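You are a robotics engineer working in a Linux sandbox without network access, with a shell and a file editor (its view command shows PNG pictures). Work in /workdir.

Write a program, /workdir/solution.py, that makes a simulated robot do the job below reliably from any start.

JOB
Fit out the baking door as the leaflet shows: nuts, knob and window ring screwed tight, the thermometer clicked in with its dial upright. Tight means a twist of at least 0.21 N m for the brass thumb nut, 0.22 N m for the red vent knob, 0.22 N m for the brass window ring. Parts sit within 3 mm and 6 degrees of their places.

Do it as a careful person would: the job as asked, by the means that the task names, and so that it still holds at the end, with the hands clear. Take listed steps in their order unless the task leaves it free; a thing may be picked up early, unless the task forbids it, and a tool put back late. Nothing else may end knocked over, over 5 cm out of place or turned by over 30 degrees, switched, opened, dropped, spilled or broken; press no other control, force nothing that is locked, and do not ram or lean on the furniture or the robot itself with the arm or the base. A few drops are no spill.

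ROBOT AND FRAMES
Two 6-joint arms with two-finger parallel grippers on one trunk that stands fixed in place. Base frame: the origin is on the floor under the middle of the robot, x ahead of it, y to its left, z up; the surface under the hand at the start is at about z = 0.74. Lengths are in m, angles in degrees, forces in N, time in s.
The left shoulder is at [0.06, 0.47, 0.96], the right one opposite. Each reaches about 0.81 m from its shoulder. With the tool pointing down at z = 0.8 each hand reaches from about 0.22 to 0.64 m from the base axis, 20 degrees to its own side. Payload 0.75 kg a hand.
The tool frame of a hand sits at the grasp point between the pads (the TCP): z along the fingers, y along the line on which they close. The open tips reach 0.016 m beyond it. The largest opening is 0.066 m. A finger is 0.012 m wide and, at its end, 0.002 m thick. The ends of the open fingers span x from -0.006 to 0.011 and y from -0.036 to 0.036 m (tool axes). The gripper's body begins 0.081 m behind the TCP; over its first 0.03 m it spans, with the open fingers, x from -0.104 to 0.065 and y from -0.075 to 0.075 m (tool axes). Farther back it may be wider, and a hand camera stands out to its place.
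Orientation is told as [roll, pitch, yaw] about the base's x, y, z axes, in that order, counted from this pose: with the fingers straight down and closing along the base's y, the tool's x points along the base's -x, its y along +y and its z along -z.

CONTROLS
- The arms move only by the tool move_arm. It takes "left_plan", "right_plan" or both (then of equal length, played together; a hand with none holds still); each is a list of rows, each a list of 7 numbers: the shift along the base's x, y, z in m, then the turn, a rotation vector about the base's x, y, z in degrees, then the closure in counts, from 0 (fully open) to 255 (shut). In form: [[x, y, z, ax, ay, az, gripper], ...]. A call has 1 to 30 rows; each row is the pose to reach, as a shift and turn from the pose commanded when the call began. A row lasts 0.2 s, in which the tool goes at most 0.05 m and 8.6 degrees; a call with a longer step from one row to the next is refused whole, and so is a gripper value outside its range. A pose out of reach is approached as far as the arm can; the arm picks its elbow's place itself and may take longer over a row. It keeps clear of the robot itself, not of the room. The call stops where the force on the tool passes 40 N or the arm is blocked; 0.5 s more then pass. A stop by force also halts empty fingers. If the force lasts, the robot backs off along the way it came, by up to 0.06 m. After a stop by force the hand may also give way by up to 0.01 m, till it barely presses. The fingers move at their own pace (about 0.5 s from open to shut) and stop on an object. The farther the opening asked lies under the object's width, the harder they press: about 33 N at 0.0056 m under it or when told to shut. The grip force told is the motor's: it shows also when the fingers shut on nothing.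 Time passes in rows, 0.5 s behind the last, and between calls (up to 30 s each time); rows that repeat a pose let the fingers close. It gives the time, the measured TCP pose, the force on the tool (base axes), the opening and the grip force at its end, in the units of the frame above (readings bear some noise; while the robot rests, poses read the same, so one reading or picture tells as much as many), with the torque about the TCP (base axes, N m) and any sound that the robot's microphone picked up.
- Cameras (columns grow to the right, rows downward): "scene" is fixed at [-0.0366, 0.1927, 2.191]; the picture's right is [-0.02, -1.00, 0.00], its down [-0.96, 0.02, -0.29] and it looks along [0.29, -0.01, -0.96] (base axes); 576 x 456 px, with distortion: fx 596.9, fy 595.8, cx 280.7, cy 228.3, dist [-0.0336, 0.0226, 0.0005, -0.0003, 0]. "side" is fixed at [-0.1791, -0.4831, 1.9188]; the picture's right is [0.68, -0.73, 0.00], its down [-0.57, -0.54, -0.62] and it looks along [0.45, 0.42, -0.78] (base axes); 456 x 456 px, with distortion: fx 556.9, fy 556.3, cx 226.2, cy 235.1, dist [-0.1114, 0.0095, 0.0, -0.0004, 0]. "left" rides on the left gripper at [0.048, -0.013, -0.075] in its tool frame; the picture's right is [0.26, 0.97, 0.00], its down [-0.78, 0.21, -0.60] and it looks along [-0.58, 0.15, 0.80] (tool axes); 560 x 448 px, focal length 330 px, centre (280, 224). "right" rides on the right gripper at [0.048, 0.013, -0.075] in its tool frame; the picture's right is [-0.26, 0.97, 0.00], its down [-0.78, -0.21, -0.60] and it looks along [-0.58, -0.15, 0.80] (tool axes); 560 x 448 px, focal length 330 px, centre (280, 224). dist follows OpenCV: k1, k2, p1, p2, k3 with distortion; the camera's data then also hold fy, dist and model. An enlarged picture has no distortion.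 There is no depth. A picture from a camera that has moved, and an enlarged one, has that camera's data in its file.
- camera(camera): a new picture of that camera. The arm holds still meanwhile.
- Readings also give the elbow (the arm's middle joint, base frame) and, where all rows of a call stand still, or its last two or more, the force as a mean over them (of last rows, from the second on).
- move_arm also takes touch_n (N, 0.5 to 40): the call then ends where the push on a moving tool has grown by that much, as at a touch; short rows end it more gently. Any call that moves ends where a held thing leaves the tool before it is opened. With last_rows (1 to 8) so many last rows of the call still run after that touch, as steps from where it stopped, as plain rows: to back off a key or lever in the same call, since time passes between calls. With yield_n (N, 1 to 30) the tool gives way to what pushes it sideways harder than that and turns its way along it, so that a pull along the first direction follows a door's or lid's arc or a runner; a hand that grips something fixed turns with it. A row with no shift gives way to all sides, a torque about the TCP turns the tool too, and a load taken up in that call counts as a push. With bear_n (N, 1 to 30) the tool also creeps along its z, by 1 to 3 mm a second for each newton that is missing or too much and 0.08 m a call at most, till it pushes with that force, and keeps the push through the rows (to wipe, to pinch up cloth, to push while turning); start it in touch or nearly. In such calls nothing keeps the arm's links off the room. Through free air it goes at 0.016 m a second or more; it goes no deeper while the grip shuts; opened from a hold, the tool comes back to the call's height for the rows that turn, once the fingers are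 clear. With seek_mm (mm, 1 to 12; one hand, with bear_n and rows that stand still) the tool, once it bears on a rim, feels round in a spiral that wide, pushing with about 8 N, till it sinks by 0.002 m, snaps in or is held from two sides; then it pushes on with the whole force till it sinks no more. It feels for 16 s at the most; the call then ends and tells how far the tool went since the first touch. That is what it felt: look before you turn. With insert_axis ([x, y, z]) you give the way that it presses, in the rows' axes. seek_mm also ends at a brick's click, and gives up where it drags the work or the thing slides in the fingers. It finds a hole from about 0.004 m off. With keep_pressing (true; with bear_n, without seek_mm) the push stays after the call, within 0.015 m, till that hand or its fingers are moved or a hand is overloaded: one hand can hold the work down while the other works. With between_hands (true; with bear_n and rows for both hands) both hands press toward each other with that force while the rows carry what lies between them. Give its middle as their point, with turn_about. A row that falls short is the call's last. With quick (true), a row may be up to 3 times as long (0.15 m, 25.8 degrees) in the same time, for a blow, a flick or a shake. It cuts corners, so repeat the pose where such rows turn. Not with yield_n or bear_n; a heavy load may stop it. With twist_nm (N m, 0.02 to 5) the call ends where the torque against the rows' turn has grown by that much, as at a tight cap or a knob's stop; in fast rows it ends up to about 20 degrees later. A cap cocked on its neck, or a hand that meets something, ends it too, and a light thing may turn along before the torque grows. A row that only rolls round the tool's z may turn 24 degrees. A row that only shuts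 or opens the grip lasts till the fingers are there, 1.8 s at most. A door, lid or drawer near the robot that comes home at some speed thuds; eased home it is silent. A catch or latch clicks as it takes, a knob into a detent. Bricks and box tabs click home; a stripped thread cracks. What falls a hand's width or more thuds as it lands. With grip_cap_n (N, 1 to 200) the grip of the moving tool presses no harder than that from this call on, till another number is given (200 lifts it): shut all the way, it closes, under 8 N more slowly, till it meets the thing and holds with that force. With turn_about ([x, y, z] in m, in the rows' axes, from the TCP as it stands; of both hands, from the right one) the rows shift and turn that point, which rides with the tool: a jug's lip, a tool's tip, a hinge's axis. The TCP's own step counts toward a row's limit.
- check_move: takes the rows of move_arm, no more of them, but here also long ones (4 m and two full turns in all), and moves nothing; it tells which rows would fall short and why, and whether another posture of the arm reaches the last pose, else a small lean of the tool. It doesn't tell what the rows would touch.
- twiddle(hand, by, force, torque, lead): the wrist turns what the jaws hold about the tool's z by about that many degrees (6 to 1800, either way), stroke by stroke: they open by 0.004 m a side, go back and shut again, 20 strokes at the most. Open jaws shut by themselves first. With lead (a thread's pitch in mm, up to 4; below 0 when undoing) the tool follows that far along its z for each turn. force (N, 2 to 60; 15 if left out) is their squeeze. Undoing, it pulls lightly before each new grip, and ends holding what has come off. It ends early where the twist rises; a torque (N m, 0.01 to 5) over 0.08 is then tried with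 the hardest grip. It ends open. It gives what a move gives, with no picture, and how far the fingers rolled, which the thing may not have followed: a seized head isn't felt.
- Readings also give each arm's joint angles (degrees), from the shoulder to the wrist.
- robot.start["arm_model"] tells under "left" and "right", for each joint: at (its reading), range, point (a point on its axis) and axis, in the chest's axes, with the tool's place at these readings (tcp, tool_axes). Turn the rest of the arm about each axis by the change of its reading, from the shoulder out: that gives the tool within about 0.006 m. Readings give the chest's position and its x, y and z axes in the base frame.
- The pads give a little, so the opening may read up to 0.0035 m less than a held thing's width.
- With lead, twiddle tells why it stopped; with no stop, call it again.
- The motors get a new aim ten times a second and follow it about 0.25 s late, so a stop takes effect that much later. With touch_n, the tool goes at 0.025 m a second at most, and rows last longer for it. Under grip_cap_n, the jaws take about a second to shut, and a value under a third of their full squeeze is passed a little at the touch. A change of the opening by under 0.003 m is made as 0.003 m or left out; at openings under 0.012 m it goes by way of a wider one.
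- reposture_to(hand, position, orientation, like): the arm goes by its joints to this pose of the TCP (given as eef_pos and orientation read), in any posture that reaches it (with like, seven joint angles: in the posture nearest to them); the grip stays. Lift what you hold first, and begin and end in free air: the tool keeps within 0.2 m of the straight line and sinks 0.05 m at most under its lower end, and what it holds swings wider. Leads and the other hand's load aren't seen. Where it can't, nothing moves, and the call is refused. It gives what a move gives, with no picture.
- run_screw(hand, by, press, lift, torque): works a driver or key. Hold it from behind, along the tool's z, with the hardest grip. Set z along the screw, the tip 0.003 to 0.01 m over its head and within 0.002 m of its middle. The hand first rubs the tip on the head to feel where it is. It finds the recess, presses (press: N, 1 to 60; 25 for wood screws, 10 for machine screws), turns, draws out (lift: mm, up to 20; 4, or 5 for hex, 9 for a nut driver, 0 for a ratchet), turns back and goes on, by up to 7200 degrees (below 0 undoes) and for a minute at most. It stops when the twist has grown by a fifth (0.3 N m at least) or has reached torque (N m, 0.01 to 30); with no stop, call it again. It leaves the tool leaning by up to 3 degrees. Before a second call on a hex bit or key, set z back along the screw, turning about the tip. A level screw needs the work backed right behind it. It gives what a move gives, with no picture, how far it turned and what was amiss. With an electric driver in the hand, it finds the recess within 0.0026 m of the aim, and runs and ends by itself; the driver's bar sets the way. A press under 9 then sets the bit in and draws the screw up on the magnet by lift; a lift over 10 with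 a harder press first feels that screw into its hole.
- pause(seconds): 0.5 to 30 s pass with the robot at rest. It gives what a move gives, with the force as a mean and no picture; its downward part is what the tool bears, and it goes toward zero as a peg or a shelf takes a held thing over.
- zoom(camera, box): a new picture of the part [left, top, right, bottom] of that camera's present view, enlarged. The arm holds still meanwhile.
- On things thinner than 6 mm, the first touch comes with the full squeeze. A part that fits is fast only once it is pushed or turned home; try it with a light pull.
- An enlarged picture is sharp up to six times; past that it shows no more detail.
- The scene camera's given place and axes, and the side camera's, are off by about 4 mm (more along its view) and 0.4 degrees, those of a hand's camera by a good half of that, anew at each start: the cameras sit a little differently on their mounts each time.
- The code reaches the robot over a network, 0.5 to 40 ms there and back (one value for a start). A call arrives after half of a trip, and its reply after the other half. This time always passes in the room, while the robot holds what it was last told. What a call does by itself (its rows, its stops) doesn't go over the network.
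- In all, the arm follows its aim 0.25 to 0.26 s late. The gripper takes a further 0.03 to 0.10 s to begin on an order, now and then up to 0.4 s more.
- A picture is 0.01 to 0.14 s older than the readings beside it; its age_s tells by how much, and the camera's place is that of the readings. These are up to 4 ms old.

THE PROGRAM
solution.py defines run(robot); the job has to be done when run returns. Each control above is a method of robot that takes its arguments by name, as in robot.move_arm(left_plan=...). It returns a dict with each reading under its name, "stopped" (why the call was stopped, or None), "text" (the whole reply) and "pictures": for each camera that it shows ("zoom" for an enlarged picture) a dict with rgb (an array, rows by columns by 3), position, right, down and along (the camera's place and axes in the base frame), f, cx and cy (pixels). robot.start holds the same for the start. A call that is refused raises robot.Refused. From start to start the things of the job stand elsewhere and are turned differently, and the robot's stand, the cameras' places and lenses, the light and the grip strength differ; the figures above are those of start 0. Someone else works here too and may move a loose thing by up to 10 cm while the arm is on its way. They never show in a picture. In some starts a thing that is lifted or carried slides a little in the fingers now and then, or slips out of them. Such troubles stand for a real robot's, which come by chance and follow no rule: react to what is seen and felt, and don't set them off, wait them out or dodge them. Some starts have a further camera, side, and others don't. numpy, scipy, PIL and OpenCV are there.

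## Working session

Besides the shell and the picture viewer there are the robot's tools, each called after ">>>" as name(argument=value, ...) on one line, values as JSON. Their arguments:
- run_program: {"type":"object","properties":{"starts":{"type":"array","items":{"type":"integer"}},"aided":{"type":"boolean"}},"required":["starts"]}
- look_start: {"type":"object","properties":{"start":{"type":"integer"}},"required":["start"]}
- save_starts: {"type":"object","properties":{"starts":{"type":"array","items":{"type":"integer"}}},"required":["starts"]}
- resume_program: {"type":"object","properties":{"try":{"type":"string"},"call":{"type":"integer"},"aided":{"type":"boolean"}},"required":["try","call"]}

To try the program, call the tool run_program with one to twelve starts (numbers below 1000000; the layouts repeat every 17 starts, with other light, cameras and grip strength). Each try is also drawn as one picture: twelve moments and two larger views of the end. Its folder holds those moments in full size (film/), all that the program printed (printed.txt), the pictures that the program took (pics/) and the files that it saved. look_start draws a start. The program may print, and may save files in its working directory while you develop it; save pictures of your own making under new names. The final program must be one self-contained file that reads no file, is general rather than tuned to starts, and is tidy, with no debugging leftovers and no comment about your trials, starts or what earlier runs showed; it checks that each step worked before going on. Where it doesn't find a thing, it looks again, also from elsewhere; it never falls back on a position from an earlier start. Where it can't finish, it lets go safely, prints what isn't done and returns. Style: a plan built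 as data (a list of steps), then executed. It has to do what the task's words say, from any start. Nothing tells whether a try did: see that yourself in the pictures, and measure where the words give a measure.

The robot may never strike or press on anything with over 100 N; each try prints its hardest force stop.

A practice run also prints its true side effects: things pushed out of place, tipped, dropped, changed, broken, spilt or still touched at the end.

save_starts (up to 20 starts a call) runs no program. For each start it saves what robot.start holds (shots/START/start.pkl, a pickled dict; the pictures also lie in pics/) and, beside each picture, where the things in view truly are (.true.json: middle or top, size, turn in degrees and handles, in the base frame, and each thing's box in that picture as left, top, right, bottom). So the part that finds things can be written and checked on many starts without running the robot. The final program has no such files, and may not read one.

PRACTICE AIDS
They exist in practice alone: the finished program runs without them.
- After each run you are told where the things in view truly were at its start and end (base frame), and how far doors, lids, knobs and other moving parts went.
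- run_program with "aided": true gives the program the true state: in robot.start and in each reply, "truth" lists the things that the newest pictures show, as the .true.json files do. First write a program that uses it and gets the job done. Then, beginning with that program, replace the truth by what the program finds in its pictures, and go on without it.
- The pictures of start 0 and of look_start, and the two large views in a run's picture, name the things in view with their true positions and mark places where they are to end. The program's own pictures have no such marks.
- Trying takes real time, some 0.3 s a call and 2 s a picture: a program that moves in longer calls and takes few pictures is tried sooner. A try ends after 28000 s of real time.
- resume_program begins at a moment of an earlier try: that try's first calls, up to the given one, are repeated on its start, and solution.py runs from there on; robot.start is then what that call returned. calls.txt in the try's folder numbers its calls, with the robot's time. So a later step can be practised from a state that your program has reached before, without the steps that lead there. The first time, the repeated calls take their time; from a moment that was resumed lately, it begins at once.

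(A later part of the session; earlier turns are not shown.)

```bash
cd /workdir; cat src/30_shapes.py src/35_kinds.py src/40_arm.py
```

```text
# ---------------------------------------------------------------------------------- the things' shapes

TABLE = 0.740


def ring_of(radius, height, count=16):
    angles = np.arange(count) * 2 * np.pi / count
    return np.c_[radius * np.cos(angles), radius * np.sin(angles), np.full(count, height)]


def rectangle(x0, x1, y0, y1, z):
    return np.array([(x, y, z) for x, y in ((x0, y0), (x1, y0), (x1, y1), (x0, y1))], float) * MM


class Shape:
    """A solid that stands on its own z = 0; hulls are convex bodies that together make it up."""

    def visible(self, outline, eye):
        """The part of the outline that the solid itself does not hide from the eye."""
        toward = eye - outline.points
        toward /= np.linalg.norm(toward, axis=1, keepdims=True)
        steps = MM * np.geomspace(0.8, 70, 20)
        return outline.only(~self.contains(outline.points[:, None] + steps[:, None] * toward[:, None]).any(1))


class Turned(Shape):
    """A round part, given by its profile (radius, height in mm) from under it round to its top."""

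    def __init__(self, profile, holes=()):
        self.profile = np.array(profile, float) * MM
        self.holes = [np.array(hole) * MM for hole in holes]
        self.radius, self.height = self.profile.max(0)
        self.section = np.zeros((360, 240), np.uint8)
        cv2.fillPoly(self.section, [np.round(self.profile / MM * 5 + [0, 5]).astype(np.int32)], 1)
        self.section = cv2.erode(self.section, np.ones((3, 3), np.uint8))
        self.walls = [(a, b) for a, b in zip(self.profile, self.profile[1:]) if b[1] > a[1]]
        self.hulls = [np.vstack([ring_of(*a), ring_of(*b)]) for a, b in self.walls]

    def contains(self, points):
        column = np.minimum(np.hypot(points[..., 0], points[..., 1]) / MM * 5 + 0.5, 239).astype(int)
        return self.section[np.clip(points[..., 2] / MM * 5 + 5.5, 0, 359).astype(int), column] > 0

    def outline(self, eye):
        outline = Outline()
        for radius, height in self.profile[self.profile[:, 0] > MM]:
            outline += Outline.circle(height * UP, radius, int(14 + 1.6 * radius / MM))
        for x, y, z, radius in self.holes:
            outline += Outline.circle([x, y, z], radius, 20)
        for (r0, z0), (r1, z1) in self.walls:
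            cosine = (r0 + (r1 - r0) * (eye[2] - z0) / (z1 - z0)) / max(norm(eye[:2]), 1e-6)
            if z1 - z0 > 3 * MM and abs(cosine) < 0.95:
                for side in (-1, 1):
                    out = rot_z(heading(eye) + side * np.degrees(np.arccos(cosine)))[:, 0]
                    outline += Outline.line(r0 * out + z0 * UP, r1 * out + z1 * UP, int(2 + 0.4 * (z1 - z0) / MM))
        return self.visible(outline, eye)


class Block(Shape):
    """A box of this size (mm), long along its x, with upright holes (x, radius) through it."""

    def __init__(self, size, holes=()):
        self.size = np.array(size) * MM
        self.holes = [np.array(hole) * MM for hole in holes]
        self.radius, self.height = norm(self.size[:2]) / 2, self.size[2]
        x, y, z = size[0] / 2, size[1] / 2, size[2]
        self.hulls = [np.vstack([rectangle(-x, x, -y, y, 0), rectangle(-x, x, -y, y, z)])]

    def contains(self, points):
        return (np.abs(points - self.height / 2 * UP) < self.size / 2 - 0.2 * MM).all(-1)

    def outline(self, eye):
        corners, outline = self.hulls[0], Outline()
        for k in range(4):
            for a, b in ((k, (k + 1) % 4), (k + 4, (k + 1) % 4 + 4), (k, k + 4)):
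                length = norm(corners[a] - corners[b]) / MM
                outline += Outline.line(corners[a], corners[b], int(2 * np.sqrt(length)))
        for x, radius in self.holes:
            for z in (0, self.height):
                outline += Outline.circle([x, 0, z], radius, 16)
        return self.visible(outline, eye)


class Door:
    """The door, in its own frame: origin under its middle on the table, x toward the arch."""
    TOP = 32 * MM
    WINDOW = np.array([80, -65, 44]) * MM
    SOCKET = np.array([80, 65, 36]) * MM
    STUDS = np.array([[-15, 75, 32], [-15, -75, 32]]) * MM
    VENT = np.array([-100, 0, 32]) * MM
    NECK_TOP, STUD_TOP, VENT_TOP = 47.8 * MM, 102.8 * MM, 79 * MM
    ARCH = np.radians(np.arange(0, 181, 18))
    RIVETS = MM * np.array([(x, side * y, 32.5) for x, y in ((-146, 90), (-146, 171), (-70, 171)) for side in (1, -1)]
                           + [(5 + 141 * np.sin(a), 171 * np.cos(a), 32.5) for a in ARCH])

    def __init__(self):
        angles = np.radians(np.arange(0, 181, 4.5))
        arch = np.c_[4.5 + 155.4 * np.sin(angles), -185 * np.cos(angles), np.full(len(angles), 32)]
        self.rim = MM * np.vstack([arch, [(-160, 185, 32), (-160, -185, 32)]])
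        self.outline = Outline()
        for a, b in zip(self.rim, np.roll(self.rim, -1, 0)):
            self.outline += Outline.line(a, b, int(1 + norm(b - a) / 0.015))
        for rivet in self.RIVETS:
            self.outline += Outline.circle(rivet, 3.45 * MM, 10, 1, 0.6)
        for angle in range(0, 360, 90):
            self.outline += Outline.circle(self.VENT + rot_z(angle) @ [28 * MM, 0, 0.3 * MM], 9.2 * MM, 14, -1)
        self.outline += Outline.circle(self.WINDOW + 3.6 * MM * UP, 23.05 * MM, 32, 1)
        self.outline += Outline.circle(self.WINDOW, 14.2 * MM, 20, -1)
        self.outline += Outline.circle(self.SOCKET + 0.2 * MM * UP, 15.1 * MM, 28, 1)
        self.posts = [(*stud[:2], 4 * MM, self.STUD_TOP) for stud in self.STUDS]
        self.posts += [(*self.VENT[:2], 4 * MM, self.VENT_TOP)]
        for x, y, _, top in self.posts:
            self.outline += Outline.circle([x, y, top - 0.3 * MM], 2.95 * MM, 10)
        self.posts += [(*self.WINDOW[:2], 23 * MM, self.NECK_TOP), (*self.SOCKET[:2], 15 * MM, self.SOCKET[2])]


DOOR = Door()


class Hand:
    """The gripper in its tool frame."""
    FINGER = np.vstack([rectangle(-2, 8.3, -0.3, 2.7, 16.6), rectangle(-30, 24, 7.7, 36, -62)])
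    CARRIAGE = np.vstack([rectangle(-31, 32, 8, 40, -50), rectangle(-31, 32, 8, 40, -81)])
    BODY = [np.vstack([rectangle(*span, near), rectangle(*span, far)]) for span, near, far in (
        ((-38, 38, -75, 75), -81, -115), ((-104, -38, -24, 24), -81, -125),
        ((30, 66, -30, 30), -69, -115), ((-45, 45, -40, 40), -115, -235))]
    EDGES = (((-1.63, -0.2, 16.57), (-18.47, 4.49, -30), 14), ((8.02, -0.2, 16.5), (-1.63, -0.2, 16.57), 5),
             ((14.42, 15.91, -15), (8.02, 2.51, 16.5), 14))

    @staticmethod
    def both(points, width):
        """The points of one finger, for the two fingers at this opening."""
        return [(points + [0, width / 2, 0]) * [1, side, 1] for side in (-1, 1)]

    @classmethod
    def jaws(cls, width):
        return cls.both(cls.FINGER, width) + cls.both(cls.CARRIAGE, width)

    @classmethod
    def outline(cls, width):
        outline = Outline()
        for a, b, count in cls.EDGES:
            for start, end in cls.both(np.array([a, b]) * MM, width):
                outline += Outline.line(start + 0.12 * (end - start), end - 0.12 * (end - start), count)
        return outline


@dataclass(eq=False)
class Kind:
    """A sort of part: where it is pinched (mm over its foot), how wide it is there, and the turn
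    about its axis after which it is the same again (0 if any turn will do)."""
    name: str
    shape: Shape
    colour: str
    pinch: float
    width: float
    period: float = 0
    count: int = 1


VENT_HOLES = [(x, y, 4, 9.2) for x, y in ((28, 0), (0, 28), (-28, 0), (0, -28))]
GLASS = Kind("sight glass", Turned([(0, 0), (19, 0), (19, 13), (0, 13)]), "teal", 9, 38)
BUSH = Kind("bush", Turned([(3.5, 0), (7.5, 0), (7.5, 16), (14, 16), (14, 28), (5.2, 28), (3.5, 26)]), "white", 21.5, 28)
RING = Kind("window ring", Turned([(23.5, 0), (27.8, 0), (27.8, 22.6), (26.4, 24), (14.5, 24), (14.5, 15), (23.5, 15)]),
            "brass", 12, 56)
THERMOMETER = Kind("thermometer", Turned([(0, 0), (3, 3), (3, 43), (7, 43), (7, 49), (25.5, 49), (27, 50.5), (27, 65), (0, 65)]),
                   "white", 57, 54)
SPACER = Kind("spacer", Turned([(4.5, 1.5), (5.8, 0), (12, 0), (12, 36), (5.8, 36), (4.5, 34.5)]), "white", 24, 24, count=2)
BAR = Kind("handle bar", Block((210, 30, 22), [(-75, 4.5), (75, 4.5)]), "wood", 10, 30, period=180)
NUT = Kind("thumb nut", Turned([(4.3, 0), (7, 0), (7, 4), (15, 4), (15, 14.8), (13.8, 16), (4.3, 16)]), "brass", 9, 30, count=2)
DISC = Kind("vent disc", Turned([(4.5, 0), (44, 0), (44, 4), (13, 4), (13, 18), (4.5, 18)], VENT_HOLES), "white", 10, 26, period=90)
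COLLAR = Kind("collar", Turned([(4.5, 1.2), (5.7, 0), (9.5, 0), (9.5, 16), (5.7, 16), (4.5, 14.8)]), "brass", 7.5, 19)
KNOB = Kind("vent knob", Turned([(4.3, 0), (7, 0), (7, 4.5), (18, 4.5), (18, 18), (15, 21), (0, 21)]), "red", 10, 36)
KINDS = (GLASS, BUSH, RING, THERMOMETER, SPACER, BAR, NUT, DISC, COLLAR, KNOB)


@dataclass(eq=False)
class Part:
    kind: Kind
    pose: Pose
    fitted: bool = False

    @property
    def hulls(self):
        return [self.pose.apply(hull) for hull in self.kind.shape.hulls]

    @property
    def middle(self):
        return self.pose.apply(self.kind.pinch * MM * UP)


# ---------------------------------------------------------------------------------- one arm

FULL_OPENING = 0.066


class Arm:
    """Moves one arm to true poses.

    Each joint sticks until its aim leads it by more than its friction band, so the lead (play) is
    tracked and taken up whenever a joint has to turn back.
    """
    STIFFNESS = np.array([1.5, 1.45, 2.0, 0.2, 0.7, 0.18])
    MOUNT_SIGMA = np.array([2.5, 2.5, 2.5, 0.25, 0.25, 0.25])

    def __init__(self, robot, side):
        self.robot, self.side = robot, side
        self.outward = 1 if side == "left" else -1
        self.shoulder = np.array([0.06, 0.47 * self.outward, 0.96])
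        self.nominal, self.chain = Chain(self.shoulder), Chain(self.shoulder)
        self.note(robot.start)
        self.aim, self.play = self.read_pose, np.zeros(6)
        self.astray = True
        self.opening = FULL_OPENING
        self.told_mount = self.read_pose.inverse() @ View(robot.start["pictures"][side]).told
        self.mount = self.told_mount
        self.errors = np.zeros(len(Chain.SIGMA) + 6)
        self.sightings = []

    def note(self, reply):
        """Keep this arm's readings of a reply."""
        axes = Rotation.from_euler("xyz", reply[f"{self.side}_orientation"], degrees=True).as_matrix()
        self.read_pose = Pose(reply[f"{self.side}_eef_pos"], axes @ FINGERS_DOWN)
        self.q = self.nominal.joints(self.read_pose)
        self.width = float(reply[f"{self.side}_grip_width"])
        self.squeeze = float(reply[f"{self.side}_grip_force"])
        self.force = np.array(reply[f"{self.side}_ft_force"], float)
        self.torque = np.array(reply[f"{self.side}_torque"], float)
        self.stopped = reply.get("stopped")
        self.text = reply.get("text", "")

    @property
    def tool(self):
        return self.chain.tool(self.q)

    def band(self, q):
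        upper, fore = np.sin(np.radians([q[1] + 11.3, q[1] + q[2]]))
        shoulder = max(0.45 + 0.9 * upper + 0.3 * fore, 0.5)
        return np.array([0.14, shoulder, 0.3 + 0.4 * fore, 0.26, 0.29, 0.22])

    def slopes(self, q, point):
        """How a point (mm) of the tool frame and the tool's axes (degrees) move per degree of each joint."""
        tip = Pose(point)
        here = self.chain.tool(q) @ tip
        return np.column_stack([(self.chain.tool(q + 0.01 * e) @ tip).offset_from(here) / 0.01 for e in np.eye(6)])

    # -- motion

    def send(self, aims, **options):
        """Lead the arm's aim through these joint angles, in as many rows and calls as that needs."""
        poses, last = [], self.nominal.joints(self.aim)
        for q in aims:
            step = self.nominal.tool(q).offset_from(self.nominal.tool(last))
            if np.abs(q - last)[:5].max() < 1e-4:
                parts = int(1 + abs(q - last)[5] / 23)
            else:
                parts = int(1 + max(norm(step[:3]) / 47, norm(step[3:]) / 8.3))
            poses += [self.nominal.tool(last + (q - last) * (k + 1) / parts) for k in range(parts)]
            last = q
        closure = 255 * (1 - self.opening / FULL_OPENING)
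        while poses:
            rows = []
            while poses and len(rows) < 30 and not (rows and norm(rows[-1][3:6]) > 155):
                end = poses.pop(0)
                rows.append([*map(float, end.p - self.aim.p), *map(float, turn_of(end.R @ self.aim.R.T)), closure])
            self.note(self.robot.move_arm(**{f"{self.side}_plan": rows}, **options))
            self.aim = end
            if self.stopped:
                self.aim, self.play, self.astray = self.read_pose, np.zeros(6), True
                raise Trouble(f"the {self.side} arm was stopped ({self.stopped})")

    def drive(self, path, touching=False, push=0, **options):
        """Take the joints through a path; push is a further lead of each joint."""
        last, play = self.q, self.play
        centre = self.nominal.joints(self.aim) - last - play
        aims = []
        for q in path:
            moving = np.abs(q - last) > 0.02
            lead = np.where(moving, np.sign(q - last) * self.band(q), play)
            if not aims and np.abs(lead - play).max() > 0.5:
                aims.append(last + centre + play + 0.8 * (lead - play) + push)
            last, play = np.where(moving, q, last), lead
            aims.append(last + centre + play + push)
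        self.send(aims, **options)
        self.play = aims[-1] - centre - self.q if touching else play

    def relax(self):
        """Stop pushing: friction alone holds the arm where it is."""
        aim, self.play = self.nominal.joints(self.aim) - self.play, np.zeros(6)
        self.send([aim])

    def joints_for(self, goal, tip):
        """Joint angles that bring the tip to its goal, sparing shoulder and elbow a slight turn back."""
        q = self.chain.joints(goal)
        if q is None:
            raise Trouble(f"the {self.side} arm cannot reach that far")
        change = q - self.q
        spared = (change * self.play < 0) & (np.abs(change) < [0, 0.3, 0.7, 0, 0, 0])
        if spared.any():
            slopes = self.slopes(q, tip) / np.array([0.1, 0.1, 1.0, 0.5, 0.5, 0.5])[:, None]
            q[~spared] += np.linalg.lstsq(slopes[:, ~spared], slopes[:, spared] @ change[spared], rcond=None)[0]
            q[spared] = self.q[spared]
        return q

    def glide(self, goal, tip=np.zeros(3), step=0.025, **options):
        """Move in a straight line, slowing toward the end."""
        start, end = self.tool, self.joints_for(goal, tip)
        way = self.chain.tool(end).offset_from(start)
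        count = int(1 + 1.4 * max(norm(way[:3]) * MM / step, norm(way[3:]) / 8))
        shares = np.sin(np.pi / 2 * np.arange(1, count) / count)
        if norm(way[:3]) < 35:
            path = [self.q + share * (end - self.q) for share in shares]
        else:
            path = [self.chain.joints(start.nudged(share * way)) for share in shares]
        if any(q is None for q in path):
            raise Trouble(f"the {self.side} arm cannot reach that far")
        self.drive(path + [end], **options)

    def swing(self, *stations):
        """Move joint by joint through these joint angles."""
        path, last = [], self.q
        for q in stations:
            way = self.chain.tool(q).offset_from(self.chain.tool(last))
            count = int(1 + max(norm(way[:3]) / 42, np.abs(q - last).max() / 8))
            path += [last + (q - last) * (k + 1) / count for k in range(count)]
            last = q
        self.drive(path + [last])

    def miss(self, goal, tip):
        return goal.apply(tip) - self.tool.apply(tip)

    def trim(self, shift, tip):
        """Shift the tip a little on the level, by the two light joints that do it best."""
        slopes, options = self.slopes(self.q, tip)[:2], []
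        for pair in ([0, 4], [3, 4], [0, 3]):
            change = np.zeros(6)
            change[pair] = np.linalg.lstsq(slopes[:, pair], shift[:2] / MM, rcond=None)[0]
            change[np.abs(change) * np.linalg.norm(slopes, axis=0) < 0.15] = 0
            options.append((np.abs(change).sum() + 0.1 * np.sum(change * self.play < 0), change))
        self.drive([self.q + min(options, key=lambda option: option[0])[1]])

    def settle(self, goal, tip=np.zeros(3), within=0.4 * MM, rise=2 * MM, **options):
        """Go to the goal and correct until the tip stands over its place, at most rise off its height."""
        for _ in range(8):
            miss = self.miss(goal, tip)
            if abs(miss[2]) > rise or norm(miss[:2]) > 4 * MM or norm(goal.offset_from(self.tool)[3:]) > 2.5:
                self.glide(goal, tip, **options)
            elif norm(miss[:2]) > within:
                self.trim(miss, tip)
            else:
                return

    def grip(self, opening, rows=1, **options):
        self.opening = float(np.clip(opening, 0, FULL_OPENING))
        self.send([self.nominal.joints(self.aim)] * rows, **options)

    def regain_aim(self):
        """In free air: give the arm an aim that is known exactly."""
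        angles = Rotation.from_matrix(self.read_pose.R @ FINGERS_DOWN).as_euler("xyz", degrees=True)
        self.aim, self.play, self.astray = self.read_pose, np.zeros(6), False
        self.note(self.robot.reposture_to(hand=self.side, position=self.aim.p.tolist(), orientation=angles.tolist()))

    # -- the hand camera

    def look(self, points=None):
        """A picture from the hand camera, enlarged around these points if any are given."""
        if points is None:
            picture = self.robot.camera(camera=self.side)["pictures"][self.side]
        else:
            local = (self.tool @ self.mount).local(points)
            pixels = np.array([280, 224]) + 330 * local[:, :2] / np.maximum(local[:, 2:], 0.01)
            half = np.array([1.25, 1]) * np.clip((np.ptp(pixels, axis=0) / [2.5, 2]).max(), 50, 224)
            middle = np.clip((pixels.min(0) + pixels.max(0)) / 2, half, [560, 448] - half)
            box = np.r_[middle - half, middle + half].tolist()
            picture = self.robot.zoom(camera=self.side, box=box)["pictures"]["zoom"]
        view = View(picture)
        q = self.nominal.joints(view.told @ self.told_mount.inverse())
        self.q = q
        view.pose = self.tool @ self.mount
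        for hull in Hand.jaws(self.width):
            view.cover(self.tool.apply(hull), view.f / 110)
        return view

    def sight_fingers(self):
        """Find where the camera truly sits on the hand from the fingers' edges."""
        view = self.look()
        view.free[:] = 1
        match = Match(view, Hand.outline(self.width), lambda x: self.told_mount.nudged(x).inverse(),
                      self.MOUNT_SIGMA, (16, 10, 5, 3, 2), faint=5)
        if match.share < 0.6:
            return False
        self.sightings.append((None, self.told_mount.nudged(match.x), match.covariance(0.1, 0.02)))
        self.calibrate()
        return True

    def calibrate(self):
        """Fit the arm's and the camera's errors to all the camera poses that were measured."""
        def misses(errors):
            chain, mount = Chain(self.shoulder, errors[:-6]), self.told_mount.nudged(errors[-6:])
            return np.concatenate([weight @ (mount if q is None else chain.tool(q) @ mount).offset_from(seen)
                                   for (q, seen, _), weight in zip(self.sightings, weights)] + [errors / sigma])

        sigma = np.r_[Chain.SIGMA, self.MOUNT_SIGMA]
        weights = [np.linalg.inv(np.linalg.cholesky(spread)) for _, _, spread in self.sightings]
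        self.errors = least_squares(misses, self.errors, loss="soft_l1", f_scale=2.5, x_scale=sigma, max_nfev=12).x
        self.chain, self.mount = Chain(self.shoulder, self.errors[:-6]), self.told_mount.nudged(self.errors[-6:])

    def sight_door(self, door, hiding=(), rough=False):
        """Measure the camera's pose against the door and let the arm's model agree with it here."""
        view = self.look()
        for hull in hiding:
            view.cover(hull, 3)
        if rough:
            view.pose = turned_onto_spots(view, door.apply(DOOR.RIVETS))
        sigma, reaches = ([12, 12, 12, 3, 3, 3], (14, 9, 6, 3, 2)) if rough else ([2, 2, 2, 0.5, 0.5, 0.5], (8, 5, 3, 2))
        match = Match(view, DOOR.outline, lambda x: view.pose.nudged(x).inverse() @ door, sigma, reaches)
        if match.share < 0.7 or match.count < (90 if rough else 35):
            return False
        self.sightings.append((self.q, view.pose.nudged(match.x), match.covariance(0.25, 0.05)))
        self.calibrate()
        eye = self.tool @ self.mount
        match = Match(view, DOOR.outline, lambda x: eye.nudged(x).inverse() @ door, [0.3] * 3 + [0.05] * 3, (3, 2))
        self.chain.base = eye.nudged(match.x) @ eye.inverse() @ self.chain.base
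        return True
```

```bash
cd /workdir; cat src/60_room.py src/70_hands.py; cat dev/hooks.py dev/lib.py dev/build.py
```

```text
# ---------------------------------------------------------------------------------- room to move

CARRY_HEIGHT = TABLE + 0.125


def skin(hull, spacing):
    """Points all over the faces of an eight-cornered hull."""
    counts = [int(2 + max(norm(hull[a] - hull[b]), norm(hull[c] - hull[d])) / spacing)
              for a, b, c, d in ((0, 1, 4, 5), (0, 3, 4, 7), (0, 4, 2, 6))]
    cells = np.stack(np.meshgrid(*[np.linspace(0, 1, n) for n in counts]), -1).reshape(-1, 3)
    u, v, w = cells[((cells == 0) | (cells == 1)).any(1)].T[..., None]
    near, far = ((1 - v) * ((1 - u) * a + u * b) + v * ((1 - u) * d + u * c) for a, b, c, d in (hull[:4], hull[4:]))
    return (1 - w) * near + w * far


class Room:
    """The heights of everything on the bench, as they are and widened by growing margins."""
    CELL, CORNER, CELLS = 2 * MM, np.array([-0.2, -0.9]), (600, 900)
    MARGINS = (3, 7, 14)
    FINGER = skin(Hand.FINGER, 6 * MM)
    CARRIAGE = skin(Hand.CARRIAGE, 12 * MM)
    BODY = np.vstack([skin(hull, 14 * MM) for hull in Hand.BODY])

    def __init__(self, hulls):
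        heights = np.full(self.CELLS, TABLE, np.float32)
        for hull in sorted(hulls, key=lambda hull: hull[:, 2].max()):
            cv2.fillConvexPoly(heights, cv2.convexHull(self.cells(hull)[:, ::-1].astype(np.int32)), hull[:, 2].max())
        self.heights = [cv2.dilate(heights, cv2.getStructuringElement(cv2.MORPH_ELLIPSE, (k, k)))
                        for k in 2 * (np.array(self.MARGINS + (22,)) // 2) + 1]

    def cells(self, points):
        return np.round((points[:, :2] - self.CORNER) / self.CELL).astype(int)

    def intrusion(self, points, level):
        at = np.clip(self.cells(points), 0, np.array(self.CELLS) - 1)
        return float((self.heights[level][at[:, 0], at[:, 1]] - points[:, 2]).max())

    def crowding(self, tool, opening):
        """0 if the hand has ample room here, more as it nears something, infinite if it touches."""
        fingers = tool.apply(np.vstack(Hand.both(self.FINGER, opening)))
        body = tool.apply(np.vstack(Hand.both(self.CARRIAGE, opening) + [self.BODY]))
        for level, cost in enumerate((np.inf, 25, 6)):
            if self.intrusion(fingers, level) > 0 or self.intrusion(body, level + 1) > -(4 + 5 * level) * MM:
                return cost
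        return 0

    def lets_pass(self, arm, stations, load):
        """Whether the hand and the points of its load stay well clear on a swing through the stations."""
        points = np.vstack(Hand.both(self.FINGER, arm.width) + [self.BODY, load])
        for a, b in zip([arm.q] + stations, stations):
            for share in np.linspace(0, 1, int(3 + np.abs(b - a).max() / 3))[1:-1]:
                if self.intrusion(arm.chain.tool(a + share * (b - a)).apply(points), 2) > -8 * MM:
                    return False
        return True


@dataclass
class Grasp:
    """A way to hold a kind of part: the hand faces yaw in the part's frame and leans from its axis."""
    kind: Kind
    yaw: float
    lean: float

    def tool(self, pose):
        axes = tool_axes(self.yaw, self.lean)
        pads = MM * np.array([0 if self.lean == 0 and self.kind in (NUT, KNOB, RING) else 2.5, 0, 13])
        return pose @ Pose(self.kind.pinch * MM * UP - axes @ pads, axes)

    @property
    def opening(self):
        return min((self.kind.width + 15) * MM, FULL_OPENING)


def aloft(tool, load=np.zeros((0, 3))):
    """The tool's pose straight above this one at which hand and load clear everything on the door."""
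    lowest = tool.apply(np.vstack(Hand.jaws(FULL_OPENING) + Hand.BODY + [load]))[:, 2].min()
    return tool.raised(max(CARRY_HEIGHT - lowest, 0.02))


def strain(arm, room, grasp, pose):
    """How awkward it is for the arm to hold a part at this pose so; infinite if it cannot."""
    tool = grasp.tool(pose)
    leeway = arm.chain.leeway(tool)
    if leeway < 0 or tool.R[2, 2] > -0.3 or abs(tool.R[2, 1]) > 0.2:
        return np.inf
    load = tool.local(pose.apply(np.vstack(grasp.kind.shape.hulls)))
    leeway = min(leeway, arm.chain.leeway(aloft(tool, load)))
    if leeway < 0:
        return np.inf
    twist = np.abs(arm.chain.joints(tool)[[3, 5]]).sum()
    lean = angle_between(tool.R[:, 2], -UP)
    return room.crowding(tool, grasp.opening) + 0.3 * lean + 0.02 * twist + max(8 - leeway, 0)


# ---------------------------------------------------------------------------------- handling

NO_LOAD = np.zeros((0, 3))
LEVEL = ([1, 0, 0], [0, 1, 0])


def travel(arm, room, tool, load=NO_LOAD):
    """Rise clear of everything and swing to above the given pose."""
    if arm.tool.p[2] < aloft(arm.tool, load).p[2] - 0.025:
        arm.glide(aloft(arm.tool, load))
    goal = arm.chain.joints(aloft(tool, load))
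    if goal is None:
        raise Trouble(f"the {arm.side} arm cannot reach that far")
    drawn_in = [drawn_back(arm, q) for q in (arm.q, goal)]
    for stations in ([goal], drawn_in[:1] + [goal], drawn_in[1:] + [goal], drawn_in + [goal]):
        if room.lets_pass(arm, stations, load):
            break
    arm.swing(*stations)


def drawn_back(arm, q):
    """Joint angles with the hand turned as it is, but higher up and at a middling reach."""
    _, wrist, tool = arm.chain.links(q)
    drawn = arm.shoulder + rot_z(q[0]) @ [0.38, 0, max(wrist[2] - arm.shoulder[2] + 0.06, 0.2)]
    back = arm.chain.joints(tool.shifted(drawn - wrist))
    return q if back is None else back


def parking(arm):
    """Out to the side, where the arm hides nothing on the bench."""
    return Pose(arm.shoulder + rot_z(78 * arm.outward) @ [0.36, 0, 0.05], tool_axes(78 * arm.outward))


def calibrate(arm, room, door):
    """Look at the door with the hand turned in different ways until the arm's errors are known."""
    seen, fingers = 0, False
    for x, y, yaw, lean, roll, distance in ((-60, 60, 0, 15, 0, 0.33), (0, 0, 0, 12, 0, 0.29), (-20, 30, 65, 0, 15, 0.27),
                                            (-20, 30, -70, 5, -15, 0.27), (-70, 90, 150, -5, 0, 0.28),
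                                            (-40, 40, -140, -5, 0, 0.28), (40, 0, -15, 25, 0, 0.27),
                                            (-60, 80, 30, 10, -10, 0.3), (-60, 80, -30, 10, 10, 0.3)):
        target = door.apply([x * MM, y * MM * arm.outward, DOOR.TOP])
        axes = tool_axes(heading(target - arm.shoulder) + yaw, lean) @ rot_x(roll)
        eye = target - distance * axes @ arm.mount.R @ unit([0, -0.27, 1])
        tool = Pose(eye - axes @ arm.mount.p, axes)
        tool = tool.shifted(unit((arm.shoulder - tool.p) * [1, 1, 0])
                            * max(norm(tool.p - Chain.HAND * axes[:, 2] - arm.shoulder) - 0.56, 0))
        if arm.chain.leeway(tool) < 0 or room.crowding(tool.raised(-0.03), FULL_OPENING):
            continue
        travel(arm, room, tool.raised(-0.02))
        fingers = fingers or arm.sight_fingers()
        seen += arm.sight_door(door, rough=True)
        if seen >= 6 and fingers:
            break
    if seen < 4 or not fingers:
        raise Trouble(f"the {arm.side} camera could not make out the door")


def sight_part(arm, part, reach=16 * MM):
    """Fit a part that rests near where it is thought to be."""
    corners = np.vstack(part.hulls)
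    view = arm.look(np.vstack([corners + shift for shift in grid(reach, reach, LEVEL)]))
    turns = np.arange(-6, 7, 3) if part.kind.period or part.pose.tilt > 20 else [0]
    guesses = [part.pose.turned_about(part.middle, rot_z(turn)) for turn in turns]
    pose, match = locate(view, part.kind.shape, guesses, grid(reach, MM, LEVEL), MM, [5, 5, 1.5, 0.3, 0.3, 4])
    return pose if match.share > 0.45 and match.count > 25 else None


def sight_held(arm, part, hold):
    """Fit the held part in the hand's picture; gives its pose in the tool frame."""
    tool, shape = arm.tool, part.kind.shape
    corners = hold.apply(np.vstack(shape.hulls))
    view = arm.look(tool.apply(np.vstack([corners + shift for shift in grid(4 * MM, 4 * MM, np.eye(3))])))
    tool = arm.tool
    pinch = hold.apply(part.kind.pinch * MM * UP)
    guesses = [tool @ hold.turned_about(pinch, rot_y(turn)) for turn in (-8, -4, 0, 4, 8)]
    shifts = grid(6 * MM, 0.6 * MM, tool.R.T[[0, 2]])
    pose, match = locate(view, shape, guesses, shifts, 0.8 * MM, [3, 0.7, 3, 1, 4, 2], tool.R)
    if match.share < 0.45 or match.count < 25:
        raise Trouble(f"the {part.kind.name} is not in the hand as it should be")
    return tool.inverse() @ pose


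def take(arm, room, part, grasp):
    """Pick the part up; gives its pose in the tool frame."""
    arm.opening = FULL_OPENING
    travel(arm, room, grasp.tool(part.pose))
    arm.glide(grasp.tool(part.pose).raised(0.06))
    pose = sight_part(arm, part)
    if pose is None:
        raise Trouble(f"the {part.kind.name} is not where it was")
    part.pose = pose
    tool = grasp.tool(pose)
    arm.opening = grasp.opening
    arm.settle(tool.raised(np.vstack(part.hulls)[:, 2].max() - part.middle[2] + 10 * MM), within=0.8 * MM)
    arm.settle(tool, within=0.6 * MM, step=0.01)
    arm.grip(0, rows=3)
    if abs(arm.width / MM - part.kind.width + 1.5) > 3.5:
        arm.grip(grasp.opening, rows=2)
        raise Trouble(f"the fingers did not close on the {part.kind.name}")
    return arm.tool.inverse() @ pose


def pressing(arm, point, newtons):
    """The joints' leads with which this point of the tool frame presses straight down."""
    return -newtons * arm.slopes(arm.q, point)[2] * MM * np.degrees(1) / arm.STIFFNESS


def lower(arm, home, tip, entry, force=4):
    """Feed a held part down its guide, by short steps at first; gives how far above home it stopped."""
    stalls = 0
    while stalls < 3:
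        height = -arm.miss(home, tip)[2]
        step = 3 * MM if height > entry - 6 * MM or stalls else float(np.clip(height - 2 * MM, 3 * MM, 12 * MM))
        arm.glide(home.raised(height - step), tip, step=6 * MM, touching=True,
                  push=pressing(arm, tip, force * stalls / 2))
        gained = height + arm.miss(home, tip)[2]
        stalls = stalls + 1 if gained < 0.3 * step else 0
        if height - gained < -1 * MM or stalls and height - gained < 1.2 * MM:
            break
    return -arm.miss(home, tip)[2]


def bring(arm, room, door, hiding, part, hold, seat, entry):
    """Carry the part to just over its guide, aimed by sight; gives its pose in the tool frame."""
    load = hold.apply(np.vstack(part.kind.shape.hulls))
    over = (seat @ hold.inverse()).raised(entry)
    travel(arm, room, over, load)
    arm.glide(over.raised(min(0.025, arm.tool.p[2] - over.p[2] - 0.005)))
    hold = sight_held(arm, part, hold)
    part.pose = arm.tool @ hold
    arm.sight_door(door, hiding + part.hulls)
    arm.settle((seat @ hold.inverse()).raised(entry + 3 * MM), hold.p, within=0.3 * MM, step=0.008)
    return hold


def let_go(arm, grasp):
    arm.relax()
    arm.grip(grasp.opening, rows=2)
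    arm.glide(arm.tool.raised(0.05), step=0.015)
    arm.opening = FULL_OPENING


def turning_range(arm, room, grasp, seat):
    """The turns of the seated part, from the least to the greatest, through which the hand can hold it."""
    ends = []
    for sense in (-5, 5):
        turn, q = 0, arm.chain.joints(grasp.tool(seat))
        while q is not None and abs(turn) < 330:
            tool = grasp.tool(Pose(seat.p, rot_z(turn + sense) @ seat.R))
            if arm.chain.leeway(tool) < 1 or room.crowding(tool, grasp.opening) == np.inf:
                break
            q, before = arm.chain.joints(tool), q
            if np.abs(q - before).max() > 25:
                break
            turn += sense
        ends.append(turn)
    return ends


def twist(arm, grasp, seat, turn, **options):
    """Turn the hand that holds a part at this seat about the part's axis; gives the seat so turned."""
    if grasp.lean == 0:
        path = [arm.q - turn * np.eye(6)[5]]
    else:
        turns = np.linspace(0, turn, int(2 + abs(turn) / 6))[1:]
        path = [arm.chain.joints(grasp.tool(Pose(seat.p, rot_z(t) @ seat.R))) for t in turns]
    arm.drive(path, **options)
    return Pose(seat.p, rot_z(turn) @ seat.R)
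import pickle as _pk, time as _time, traceback as _tb
np.set_printoptions(precision=2, suppress=True, linewidth=220)
_OUT = open('dev.txt', 'w'); _REC = []; _T = [0.0]; _N = [0]
def log(*a):
    print('[%d %.0f]' % (_N[0], _T[0]), *a, file=_OUT, flush=True)
class Spy:
    def __init__(s, robot): s._r = robot; s.start = robot.start; s.Refused = robot.Refused
    def __getattr__(s, name):
        f = getattr(s._r, name)
        def g(**k):
            r = f(**k); _N[0] += 1
            if r.get('time') is not None: _T[0] = r['time']
            if name not in ('camera', 'zoom'):
                head = r['text'].split('time:')[0].strip(); tail = r['text'].split('chest axes')[-1].split('\n', 1)[1:]
                if head or r.get('stopped') or tail: log('  TEXT', name, r.get('stopped'), '|', head, '|', tail)
            if r.get('truth'): s.truth = r['truth']
            return r
        return g
def _wrap(owner, name, after):
    f = owner[name] if isinstance(owner, dict) else getattr(owner, name)
    def g(*a, **k):
        r = f(*a, **k); after(r, *a, **k); return r
    if isinstance(owner, dict): owner[name] = g
    else: setattr(owner, name, g)
def _keep(tag, view, **more):
    _REC.append(dict(tag=tag, n=_N[0], png=cv2.imencode('.png', view.rgb)[1].tobytes(), f=view.f, c=view.centre, p=view.pose.p, R=view.pose.R, free=np.packbits(view.free), **more))
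def _after_locate(r, view, shape, guesses, *a, **k):
    pose, m = r; name = [k.name for k in KINDS if k.shape is shape]
    log('locate', name, 'share %.2f n %d sc %.2f' % (m.share, m.count, m.scatter), 'd', pose.offset_from(guesses[len(guesses) // 2]), 'p', pose.p * 1e3, 'tilt %.1f' % pose.tilt)
    g = guesses[len(guesses) // 2]
    _keep('locate', view, kind=name, pp=pose.p, pR=pose.R, gp=g.p, gR=g.R, px=m.pixels(m.rows[:, :3], m.x) if m.count else None, good=m.good if m.count else None)
_wrap(globals(), 'locate', _after_locate)
_sd = Arm.sight_door
def _sight_door(self, *a, **k):
    t = self.tool; n = len(self.sightings); r = _sd(self, *a, **k); log('door', self.side, r, self.tool.offset_from(t)); return r
Arm.sight_door = _sight_door
def _after_glide(r, self, goal, tip=np.zeros(3), **k):
    log('  glide', self.side[0], 'z %.1f' % (goal.apply(tip)[2] * 1e3), 'miss', self.miss(goal, tip) * 1e3, goal.offset_from(self.tool)[3:], 'play', self.play, 'F', self.force, 'w %.1f' % (self.width * 1e3), 'push' if np.any(k.get('push', 0)) else '')
_wrap(Arm, 'glide', _after_glide)
_wrap(Arm, 'grip', lambda r, self, *a, **k: log('  grip', a, k, 'w %.1f' % (self.width * 1e3), self.squeeze))
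_wrap(Arm, 'swing', lambda r, self, *st: log('  swing', len(st), 'q', self.q.round(0), 'miss', self.chain.tool(st[-1]).offset_from(self.tool)))
_wrap(Arm, 'trim', lambda r, self, shift, tip: log('  trim', shift[:2] * 1e3, 'play', self.play))
def dump():
    _pk.dump(_REC, open('rec.pkl', 'wb'))
NAMES = {'long ceramic spacer': SPACER, 'wooden handle bar': BAR, 'steel vent disc': DISC, 'short brass collar': COLLAR, 'round sight glass': GLASS,
         'stepped ceramic bush': BUSH, 'brass thumb nut': NUT, 'red vent knob': KNOB, 'brass window ring': RING, 'oven thermometer': THERMOMETER}
import glob,pickle,json,sys,os
for _f in sorted(glob.glob('/workdir/src/*.py')):
    exec(compile(open(_f).read(),_f,'exec'))
np.set_printoptions(precision=2,suppress=True,linewidth=200)
def load(p): return pickle.load(open(p,'rb'))
def tp(r,h):return Pose(r[h+'_eef_pos'],Rotation.from_euler('xyz',r[h+'_orientation'],degrees=True).as_matrix()@FINGERS_DOWN)
def truth(s): return json.load(open('/workdir/shots/%d/pics/000_scene.true.json'%(s%17)))['things']
"""python3 dev/build.py [tail.py ...]: concatenates src (+ dev hooks and tails) into solution.py"""
import glob,sys
s=''.join(open(f).read() for f in sorted(glob.glob('/workdir/src/*.py')))
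if len(sys.argv)>1:
    s+='\n\n'+open('/workdir/dev/hooks.py').read()
    for t in sys.argv[1:]:s+='\n\n'+open(t).read()
compile(s,'s','exec');open('/workdir/solution.py','w').write(s);print(len(s.splitlines()),'lines')
```

```bash
cd /workdir; cat dev/e3.py dev/show.py dev/mont.py dev/fake.py dev/b2.py; ls runs runs/008_start12 runs/008_start12/pics | head -80; ls start0/pics shots/0 shots/0/pics
```

```text
def door_hulls(door):
    return [door.apply(DOOR.rim)] + [door.apply(ring_of(r, top) + [x, y, 0]) for x, y, r, top in DOOR.posts]
def run(robot):
    try: run1(Spy(robot))
    except Exception: log(_tb.format_exc()); print(_tb.format_exc()[-600:])
    dump(); _pk.dump(PICS, open('pics.pkl', 'wb'))
PICS = []
def keep_pic(tag, p):
    p = dict(p); p['rgb'] = cv2.imencode('.png', p['rgb'])[1].tobytes(); PICS.append((tag, p))
def scene_pics(robot):
    p = robot.camera(camera='scene')['pictures']['scene']; keep_pic('scene', p); v = View(p)
    for y in (-340, 80, 500):
        px = v.project(np.vstack([rectangle(200, 760, y - 250, y + 250, z) for z in (740, 790)]))
        box = np.r_[np.maximum(px.min(0), 0), np.minimum(px.max(0), v.size)]
        keep_pic('tile', robot.zoom(camera='scene', box=box.tolist())['pictures']['zoom'])
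def screw_test(robot, A, rm, g, seat, hold, part):
    lo, hi = turning_range(A, rm, g, seat); log('range', lo, hi)
    now, total, cap, z0 = 0, 0, 10, (A.tool @ hold).p[2]
    A.relax(); A.grip(0, grip_cap_n=cap)
    def at(): return Pose([*seat.p[:2], (A.tool @ hold).p[2]], rot_z(now) @ seat.R)
    def step(d):
        nonlocal now, total
        caught = z0 - (A.tool @ hold).p[2] > 1.5 * MM or total > 700
        push = pressing(A, hold.p, 0 if caught else 5)
        twist(A, g, at(), -d, touching=True, push=push); now -= d; total += d
        tz = A.torque @ A.tool.R[:, 2]
        log('turn', total, 'cap', cap, 'foot', ((A.tool @ hold).p - seat.p) * 1e3, 'tz %.3f' % tz, 'T', A.torque, 'F', A.force, 'play', A.play, 'w %.1f sq %.1f' % (A.width * 1e3, A.squeeze), 'push' * int(np.any(push)))
        A.relax()
        return tz
    def back():
        nonlocal now
        s = at(); A.grip(g.opening, rows=2); log('opened', ((A.tool @ hold).p - seat.p) * 1e3)
        s = twist(A, g, s, hi - now); now = hi; log('back', A.miss(g.tool(s), hold.p) * 1e3)
        if g.lean: A.settle(g.tool(s), hold.p, within=MM)
        else: A.settle(A.tool.shifted(s.p - (A.tool @ hold).p), hold.p, within=MM)
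        A.grip(0, rows=6); log('shut', ((A.tool @ hold).p - seat.p) * 1e3)
    hard = 0
    while total < 2600 and hard < 2:
        if now - 30 < lo: back()
        hard = hard + 1 if step(30 if g.lean else min(60, now - lo)) > 0.14 else 0
    for cap in (10, 14, 18, 24, 200):
        if now - 30 < lo: back()
        A.grip(0, rows=3, grip_cap_n=cap)
        for d in (2, 4, 8, 16): step(d)
    part.pose = Pose([*seat.p[:2], (A.tool @ hold).p[2]])
def run1(robot):
    T = robot.start['truth']; seen = []; parts = []
    for t in T:
        if (t['name'], t['centre']) in seen: continue
        seen.append((t['name'], t['centre']))
        if t['name'] == 'baking door': door = Pose([*t['centre'][:2], TABLE])
        elif t['name'] in NAMES and t['tilt'] < 5: parts.append(Part(NAMES[t['name']], Pose([*t['centre'][:2], t['foot_top_z'][0]], rot_z(t['yaw']))))
        if t['name'] == 'oven thermometer': th = t
    lay = {82: 1, 96: 7, -10: 3, 132: 15, -48: 12, -90: 11, -139: 2, 7: 13, 99: 14}[round(th['yaw'])]; log('layout', lay)
    L, R = Arm(robot, 'left'), Arm(robot, 'right')
    for a in (L, R): a.aim = Pose(a.aim.p, FINGERS_DOWN)
    def room(but=None): return Room(door_hulls(door) + [h for p in parts if p is not but for h in p.hulls] + [rectangle(-200, 190, -800, 800, 830)])
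    for a in (R, L): travel(a, room(), parking(a))
    scene_pics(robot)
    if lay == 2:
        for k in range(2):
            for d in (-140, 70, 70, 70, 70, -140):
                try: L.drive([L.q + d * np.eye(6)[5]])
                except robot.Refused as e: log('refused', e)
                log('roll', L.q, L.force, L.torque)
            L.regain_aim(); log('regain', L.q, L.force)
    if lay in (12, 11, 2):
        for A in ((L, R) if lay == 12 else (L,)):
            calibrate(A, room(), door); log('errors', A.errors)
            todo = [(p.kind.name, p.pose.p, p.kind.shape.radius) for p in parts if lay == 12 and (p.pose.p[1] > door.p[1]) == (A is L) and p.kind is not BAR]
            todo = list({t[0]: t for t in todo}.values())
            if A is L: todo.append(('thermo', np.array(th['centre']) - [0, 0, .01], .04))
            for name, p, r in todo:
                for yaw, lean, h in ((0, 0, .085), (100, 0, .085), (-100, 22, .09)) + (((180, 0, .085), (0, 30, .11)) if name == 'thermo' else ()):
                    ax = tool_axes(heading(p - A.shoulder) + yaw, lean); tool = Pose(p + 0.01 * UP - h * ax[:, 2], ax)
                    if A.chain.leeway(tool) < 0 or A.chain.leeway(aloft(tool)) < 0 or room().crowding(tool, .066) == np.inf: continue
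                    travel(A, room(), tool); A.glide(tool)
                    v = A.look(p + np.vstack([ring_of(r + .012, z) for z in (-.005, .045)])); _keep(name, v, pp=p)
            travel(A, room(), parking(A))
        return
    A = L if lay in (1,) else R
    calibrate(A, room(), door); log('errors', A.errors)
    def at(p, z=0): return Pose(door.apply(p) + z * MM * UP)
    if A is L: steps = [(SPACER, at(DOOR.STUDS[0]), 71), (SPACER, at(DOOR.STUDS[1]), 71), (BAR, Pose(door.apply(DOOR.STUDS.mean(0)) + 36 * MM * UP, rot_z(90)), 35), (NUT, at(DOOR.STUDS[0], 58), 13), (NUT, at(DOOR.STUDS[1], 58), 13)]
    else: steps = [(GLASS, at(DOOR.WINDOW), 4), (RING, at(DOOR.WINDOW, -2), 15)] + ([(DISC, at(DOOR.VENT), 47), (COLLAR, at(DOOR.VENT, 18), 29), (KNOB, at(DOOR.VENT, 34), 13)] if lay == 13 else [])
    for kind, seat, entry in steps:
        best = (np.inf,); screwed = kind in (NUT, KNOB, RING)
        for part in [p for p in parts if p.kind is kind and not p.fitted]:
            rm = room(part)
            for lean in (0, 8, 16, 24):
                picks = [(strain(A, rm, Grasp(kind, yaw, lean), part.pose), yaw) for yaw in (range(0, 360, 15) if kind is not BAR else (0, 180))]
                for c, yaw in sorted(picks)[:(1 if not kind.period else 24)]:
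                    g = Grasp(kind, yaw, lean)
                    if c >= best[0]: continue
                    seats = [Pose(seat.p, rot_z(turn) @ seat.R) for turn in np.arange(0, 360, kind.period or 15)]
                    c2, s = min(((strain(A, rm, g, s), s) for s in seats), key=lambda t: t[0])
                    if screwed and c2 < np.inf:
                        lo, hi = turning_range(A, rm, g, s); c2 += 1500 / max(hi - lo, 1)
                    if c + c2 < best[0]: best = (c + c2, part, g, s)
        if best[0] == np.inf: log('no way', kind.name); continue
        c, part, g, seat = best; rm = room(part); log('=====', kind.name, c, g.yaw, g.lean, seat.yaw)
        hold = take(A, rm, part, g)
        hold = bring(A, rm, door, [h for p in parts if p.fitted for h in p.hulls], part, hold, seat, entry * MM)
        h = lower(A, seat @ hold.inverse(), hold.p, entry * MM); log('stopped at', h * 1e3)
        part.pose = A.tool @ hold; part.fitted = True
        try: hold = sight_held(A, part, hold)
        except Trouble: pass
        if screwed: screw_test(robot, A, rm, g, seat, hold, part)
        let_go(A, g)
        sight_part(A, part, 4 * MM)
    travel(A, room(), parking(A)); robot.camera(camera='scene')
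"""python3 dev/show.py rec.pkl idx,idx,... [cols] [size] : overlays of logged fits -> /tmp/m1.png"""
import sys,pickle,cv2,numpy as np
ims=[];S=int(sys.argv[4]) if len(sys.argv)>4 else 330;cols=int(sys.argv[3]) if len(sys.argv)>3 else 5
for f,sel in zip(sys.argv[1].split('+'),sys.argv[2].split('+')):
  R=pickle.load(open(f if f.endswith('pkl') else 'runs/%s/rec.pkl'%f,'rb'))
  sel=None if sel=='all' else [int(x) for x in sel.split(',')]
  for e in R:
    if sel and e['n'] not in sel:continue
    im=cv2.imdecode(np.frombuffer(e['png'],np.uint8),1);h,w=im.shape[:2]
    im=np.clip(im*1.25,0,255).astype(np.uint8);fr=np.unpackbits(e['free'])[:h*w].reshape(h,w);im[cv2.Canny(fr*255,50,100)>0]=(255,0,255)
    if e.get('px') is not None:
        for p,g in zip(e['px'],e['good']):cv2.circle(im,tuple(int(a) for a in np.round(p)),2,(0,0,255) if g else (255,0,0),-1)
    im=cv2.resize(im,(S,int(S*.8)),interpolation=cv2.INTER_AREA);cv2.putText(im,'%d %s'%(e['n'],e['tag']),(4,14),0,.45,(255,255,0),1);ims.append(im)
ims+=[ims[0]*0]*(-len(ims)%cols)
cv2.imwrite('/tmp/m1.png',np.vstack([np.hstack(ims[i:i+cols]) for i in range(0,len(ims),cols)])[...,::-1])
import sys
from PIL import Image
out=sys.argv[1];cols=int(sys.argv[2]);sc=float(sys.argv[3]);fs=sys.argv[4:]
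ims=[Image.open(f).convert('RGB') for f in fs]
w=max(i.width for i in ims);h=max(i.height for i in ims)
W=Image.new('RGB',(w*cols,h*((len(ims)+cols-1)//cols)))
for i,m in enumerate(ims):W.paste(m,((i%cols)*w,(i//cols)*h))
if sc!=1:W=W.resize((int(W.width*sc),int(W.height*sc)),Image.LANCZOS)
W.save(out)
"""kinematic stand-in: checks that a dev program runs up to its first picture"""
import sys,pickle,os,numpy as np
from scipy.spatial.transform import Rotation as Rot
os.chdir('/tmp');ns={};exec(compile(open('/workdir/solution.py').read(),'solution.py','exec'),ns)
n=int(sys.argv[1]);import json
class R:
    class Refused(Exception):pass
    def __init__(s):
        s.start=pickle.load(open(f'/workdir/shots/{n}/start.pkl','rb'));s.start['truth']=json.load(open(f'/workdir/shots/{n}/pics/000_scene.true.json'))['things'];s.r=dict(s.start)
    def move_arm(s,**k):
        for h in('left','right'):
            P=k.get(h+'_plan')
            if P:
                P=np.array(P);assert len(P)<=30;Q=np.vstack([np.zeros(7),P]);assert np.linalg.norm(np.diff(Q[:,:3],axis=0),axis=1).max()<=.05
                r=Rot.from_rotvec(Q[:,3:6],degrees=True);assert np.degrees((r[1:]*r[:-1].inv()).magnitude()).max()<=8.6
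                s.r[h+'_eef_pos']=np.array(s.r[h+'_eef_pos'])+P[-1,:3];s.r[h+'_orientation']=(r[-1]*Rot.from_euler('xyz',s.r[h+'_orientation'],degrees=True)).as_euler('xyz',degrees=True);print(h,len(P),end=';')
        return s.r
    def reposture_to(s,**k):return s.r
    def camera(s,camera):return s.r
    def zoom(s,camera,box):return {'pictures':{'zoom':s.r['pictures'][camera]}}
ns['run'](R())
exec(open('/workdir/dev/lib.py').read())
LOG=load('runs/005_start2/log.pkl')
SH={
'long ceramic spacer':Turned([(4.5,1.5),(5.8,0),(12,0),(12,36),(5.8,36),(4.5,34.5)]),
'brass thumb nut':Turned([(4.3,0),(14.6,0),(14.6,14.8),(13.4,16),(4.3,16)]),
'oven thermometer':Turned([(0,0),(3,3),(3,43),(7,43),(7,49),(25.5,49),(27,50.5),(27,65),(0,65)]),
'steel vent disc':Turned([(4.5,0),(44,0),(44,3),(12,3),(12,18),(4.5,18)]),
'short brass collar':Turned([(5,1.2),(6.2,0),(9.5,0),(9.5,16),(6.2,16),(5,14.8)]),
'round sight glass':Turned([(0,0),(19,0),(19,13),(0,13)]),
'stepped ceramic bush':Turned([(3.4,0),(7,0),(7,16),(14,16),(14,28),(5.2,28),(3.4,26)]),
'red vent knob':Turned([(4.3,0),(17.6,0),(17.6,17.5),(14,21),(0,21)]),
'brass window ring':Turned([(23.5,0),(27.6,0),(27.6,22.6),(26.2,24),(14.5,24),(14.5,21),(23.5,21)]),
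}
exec(open('/tmp/sh.py').read()) if os.path.exists('/tmp/sh.py') else 0
T=truth(2);ims={}
for e in LOG:
    n=e['tag'][:-1]
    if n not in SH or 'therm' in n:continue
    sh=SH[n];v=View(e['pic']);t=[t for t in T if t['name']==n][0];P=Pose([*t['centre'][:2],TABLE])
    # coarse: shift search
    o=sh.outline(P.local(v.pose.p));g=cv2.GaussianBlur(v.smooth,(0,0),1.5);gx=cv2.Sobel(g,-1,1,0);gy=cv2.Sobel(g,-1,0,1);mag=np.minimum(np.sqrt((gx**2+gy**2).sum(2)),40);mag=cv2.GaussianBlur(mag,(0,0),2)
    best=(0,)
    for dx in range(-20,21):
      for dy in range(-20,21):
        for dz in(-12,-6,0,6,12):
            d=v.pose.R@[dx*MM,dy*MM,dz*MM];u=np.clip(v.project(P.apply(o.points)+d),0,v.size-1).astype(int);s=mag[u[:,1],u[:,0]].mean()
            if s>best[0]:best=(s,d)
    P=P.shifted(best[1])
    for reaches in((12,8),(6,4),(3,3)):
        m=Match(v,sh.outline(P.local(v.pose.p)),lambda x:v.pose.inverse()@P.nudged(np.r_[x,0]),[10,10,10,4,4],reaches,faint=4);P=P.nudged(np.r_[m.x,0])
    print(n,m.share,m.scatter,P.tilt)
    u=v.project(P.apply(m.rows[:,:3]));c=v.project(P.apply([0,0,sh.height/2]));r=1.1*np.abs(u-c).max();k=200/r
    im=cv2.warpAffine(v.rgb,np.array([[k,0,200-c[0]*k],[0,k,200-c[1]*k]]),(400,400),flags=cv2.INTER_CUBIC);im=np.clip(im*1.3,0,255).astype(np.uint8)
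    for p,gd in zip((u-c)*k+200,m.good):cv2.circle(im,tuple(int(a) for a in np.round(p)),1,(0,0,255) if gd else (255,0,0),-1)
    ims.setdefault(n,[]).append(im)
L=[i for v in ims.values() for i in v];L+=[L[0]*0]*(16-len(L))
cv2.imwrite('/tmp/m1.png',np.vstack([np.hstack(L[i:i+4]) for i in range(0,16,4)])[...,::-1])
runs:
002_start0
003_start11
004_start0
004_start12
004_start2
004_start7
005_start1
005_start2
005_start5
006_start1
006_start7
007_start3
007_start5
008_start1
008_start11
008_start12
008_start13
008_start2
008_start3
009_start5

runs/008_start12:
calls.txt
dev.txt
film
film.png
pics
pics.pkl
printed.txt
rec.pkl
solution.py

runs/008_start12/pics:
000_left.json
000_left.png
000_right.json
000_right.png
000_scene.json
000_scene.png
000_side.json
000_side.png
007_scene.json
007_scene.png
008_zoom.json
008_zoom.png
009_zoom.json
009_zoom.png
010_zoom.json
010_zoom.png
012_left.json
012_left.png
013_left.json
013_left.png
016_left.json
016_left.png
019_left.json
019_left.png
021_left.json
021_left.png
025_left.json
025_left.png
029_left.json
029_left.png
034_zoom.json
034_zoom.png
039_zoom.json
039_zoom.png
046_zoom.json
046_zoom.png
051_zoom.json
051_zoom.png
056_zoom.json
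056_zoom.png
062_zoom.json
062_zoom.png
068_zoom.json
068_zoom.png
073_zoom.json
073_zoom.png
shots/0:
pics
start.pkl

shots/0/pics:
000_left.json
000_left.png
000_left.true.json
000_right.json
000_right.png
000_right.true.json
000_scene.json
000_scene.png
000_scene.true.json
000_side.json
000_side.png
000_side.true.json

start0/pics:
000_left.json
000_left.png
000_right.json
000_right.png
000_scene.json
000_scene.png
000_side.json
000_side.png
```

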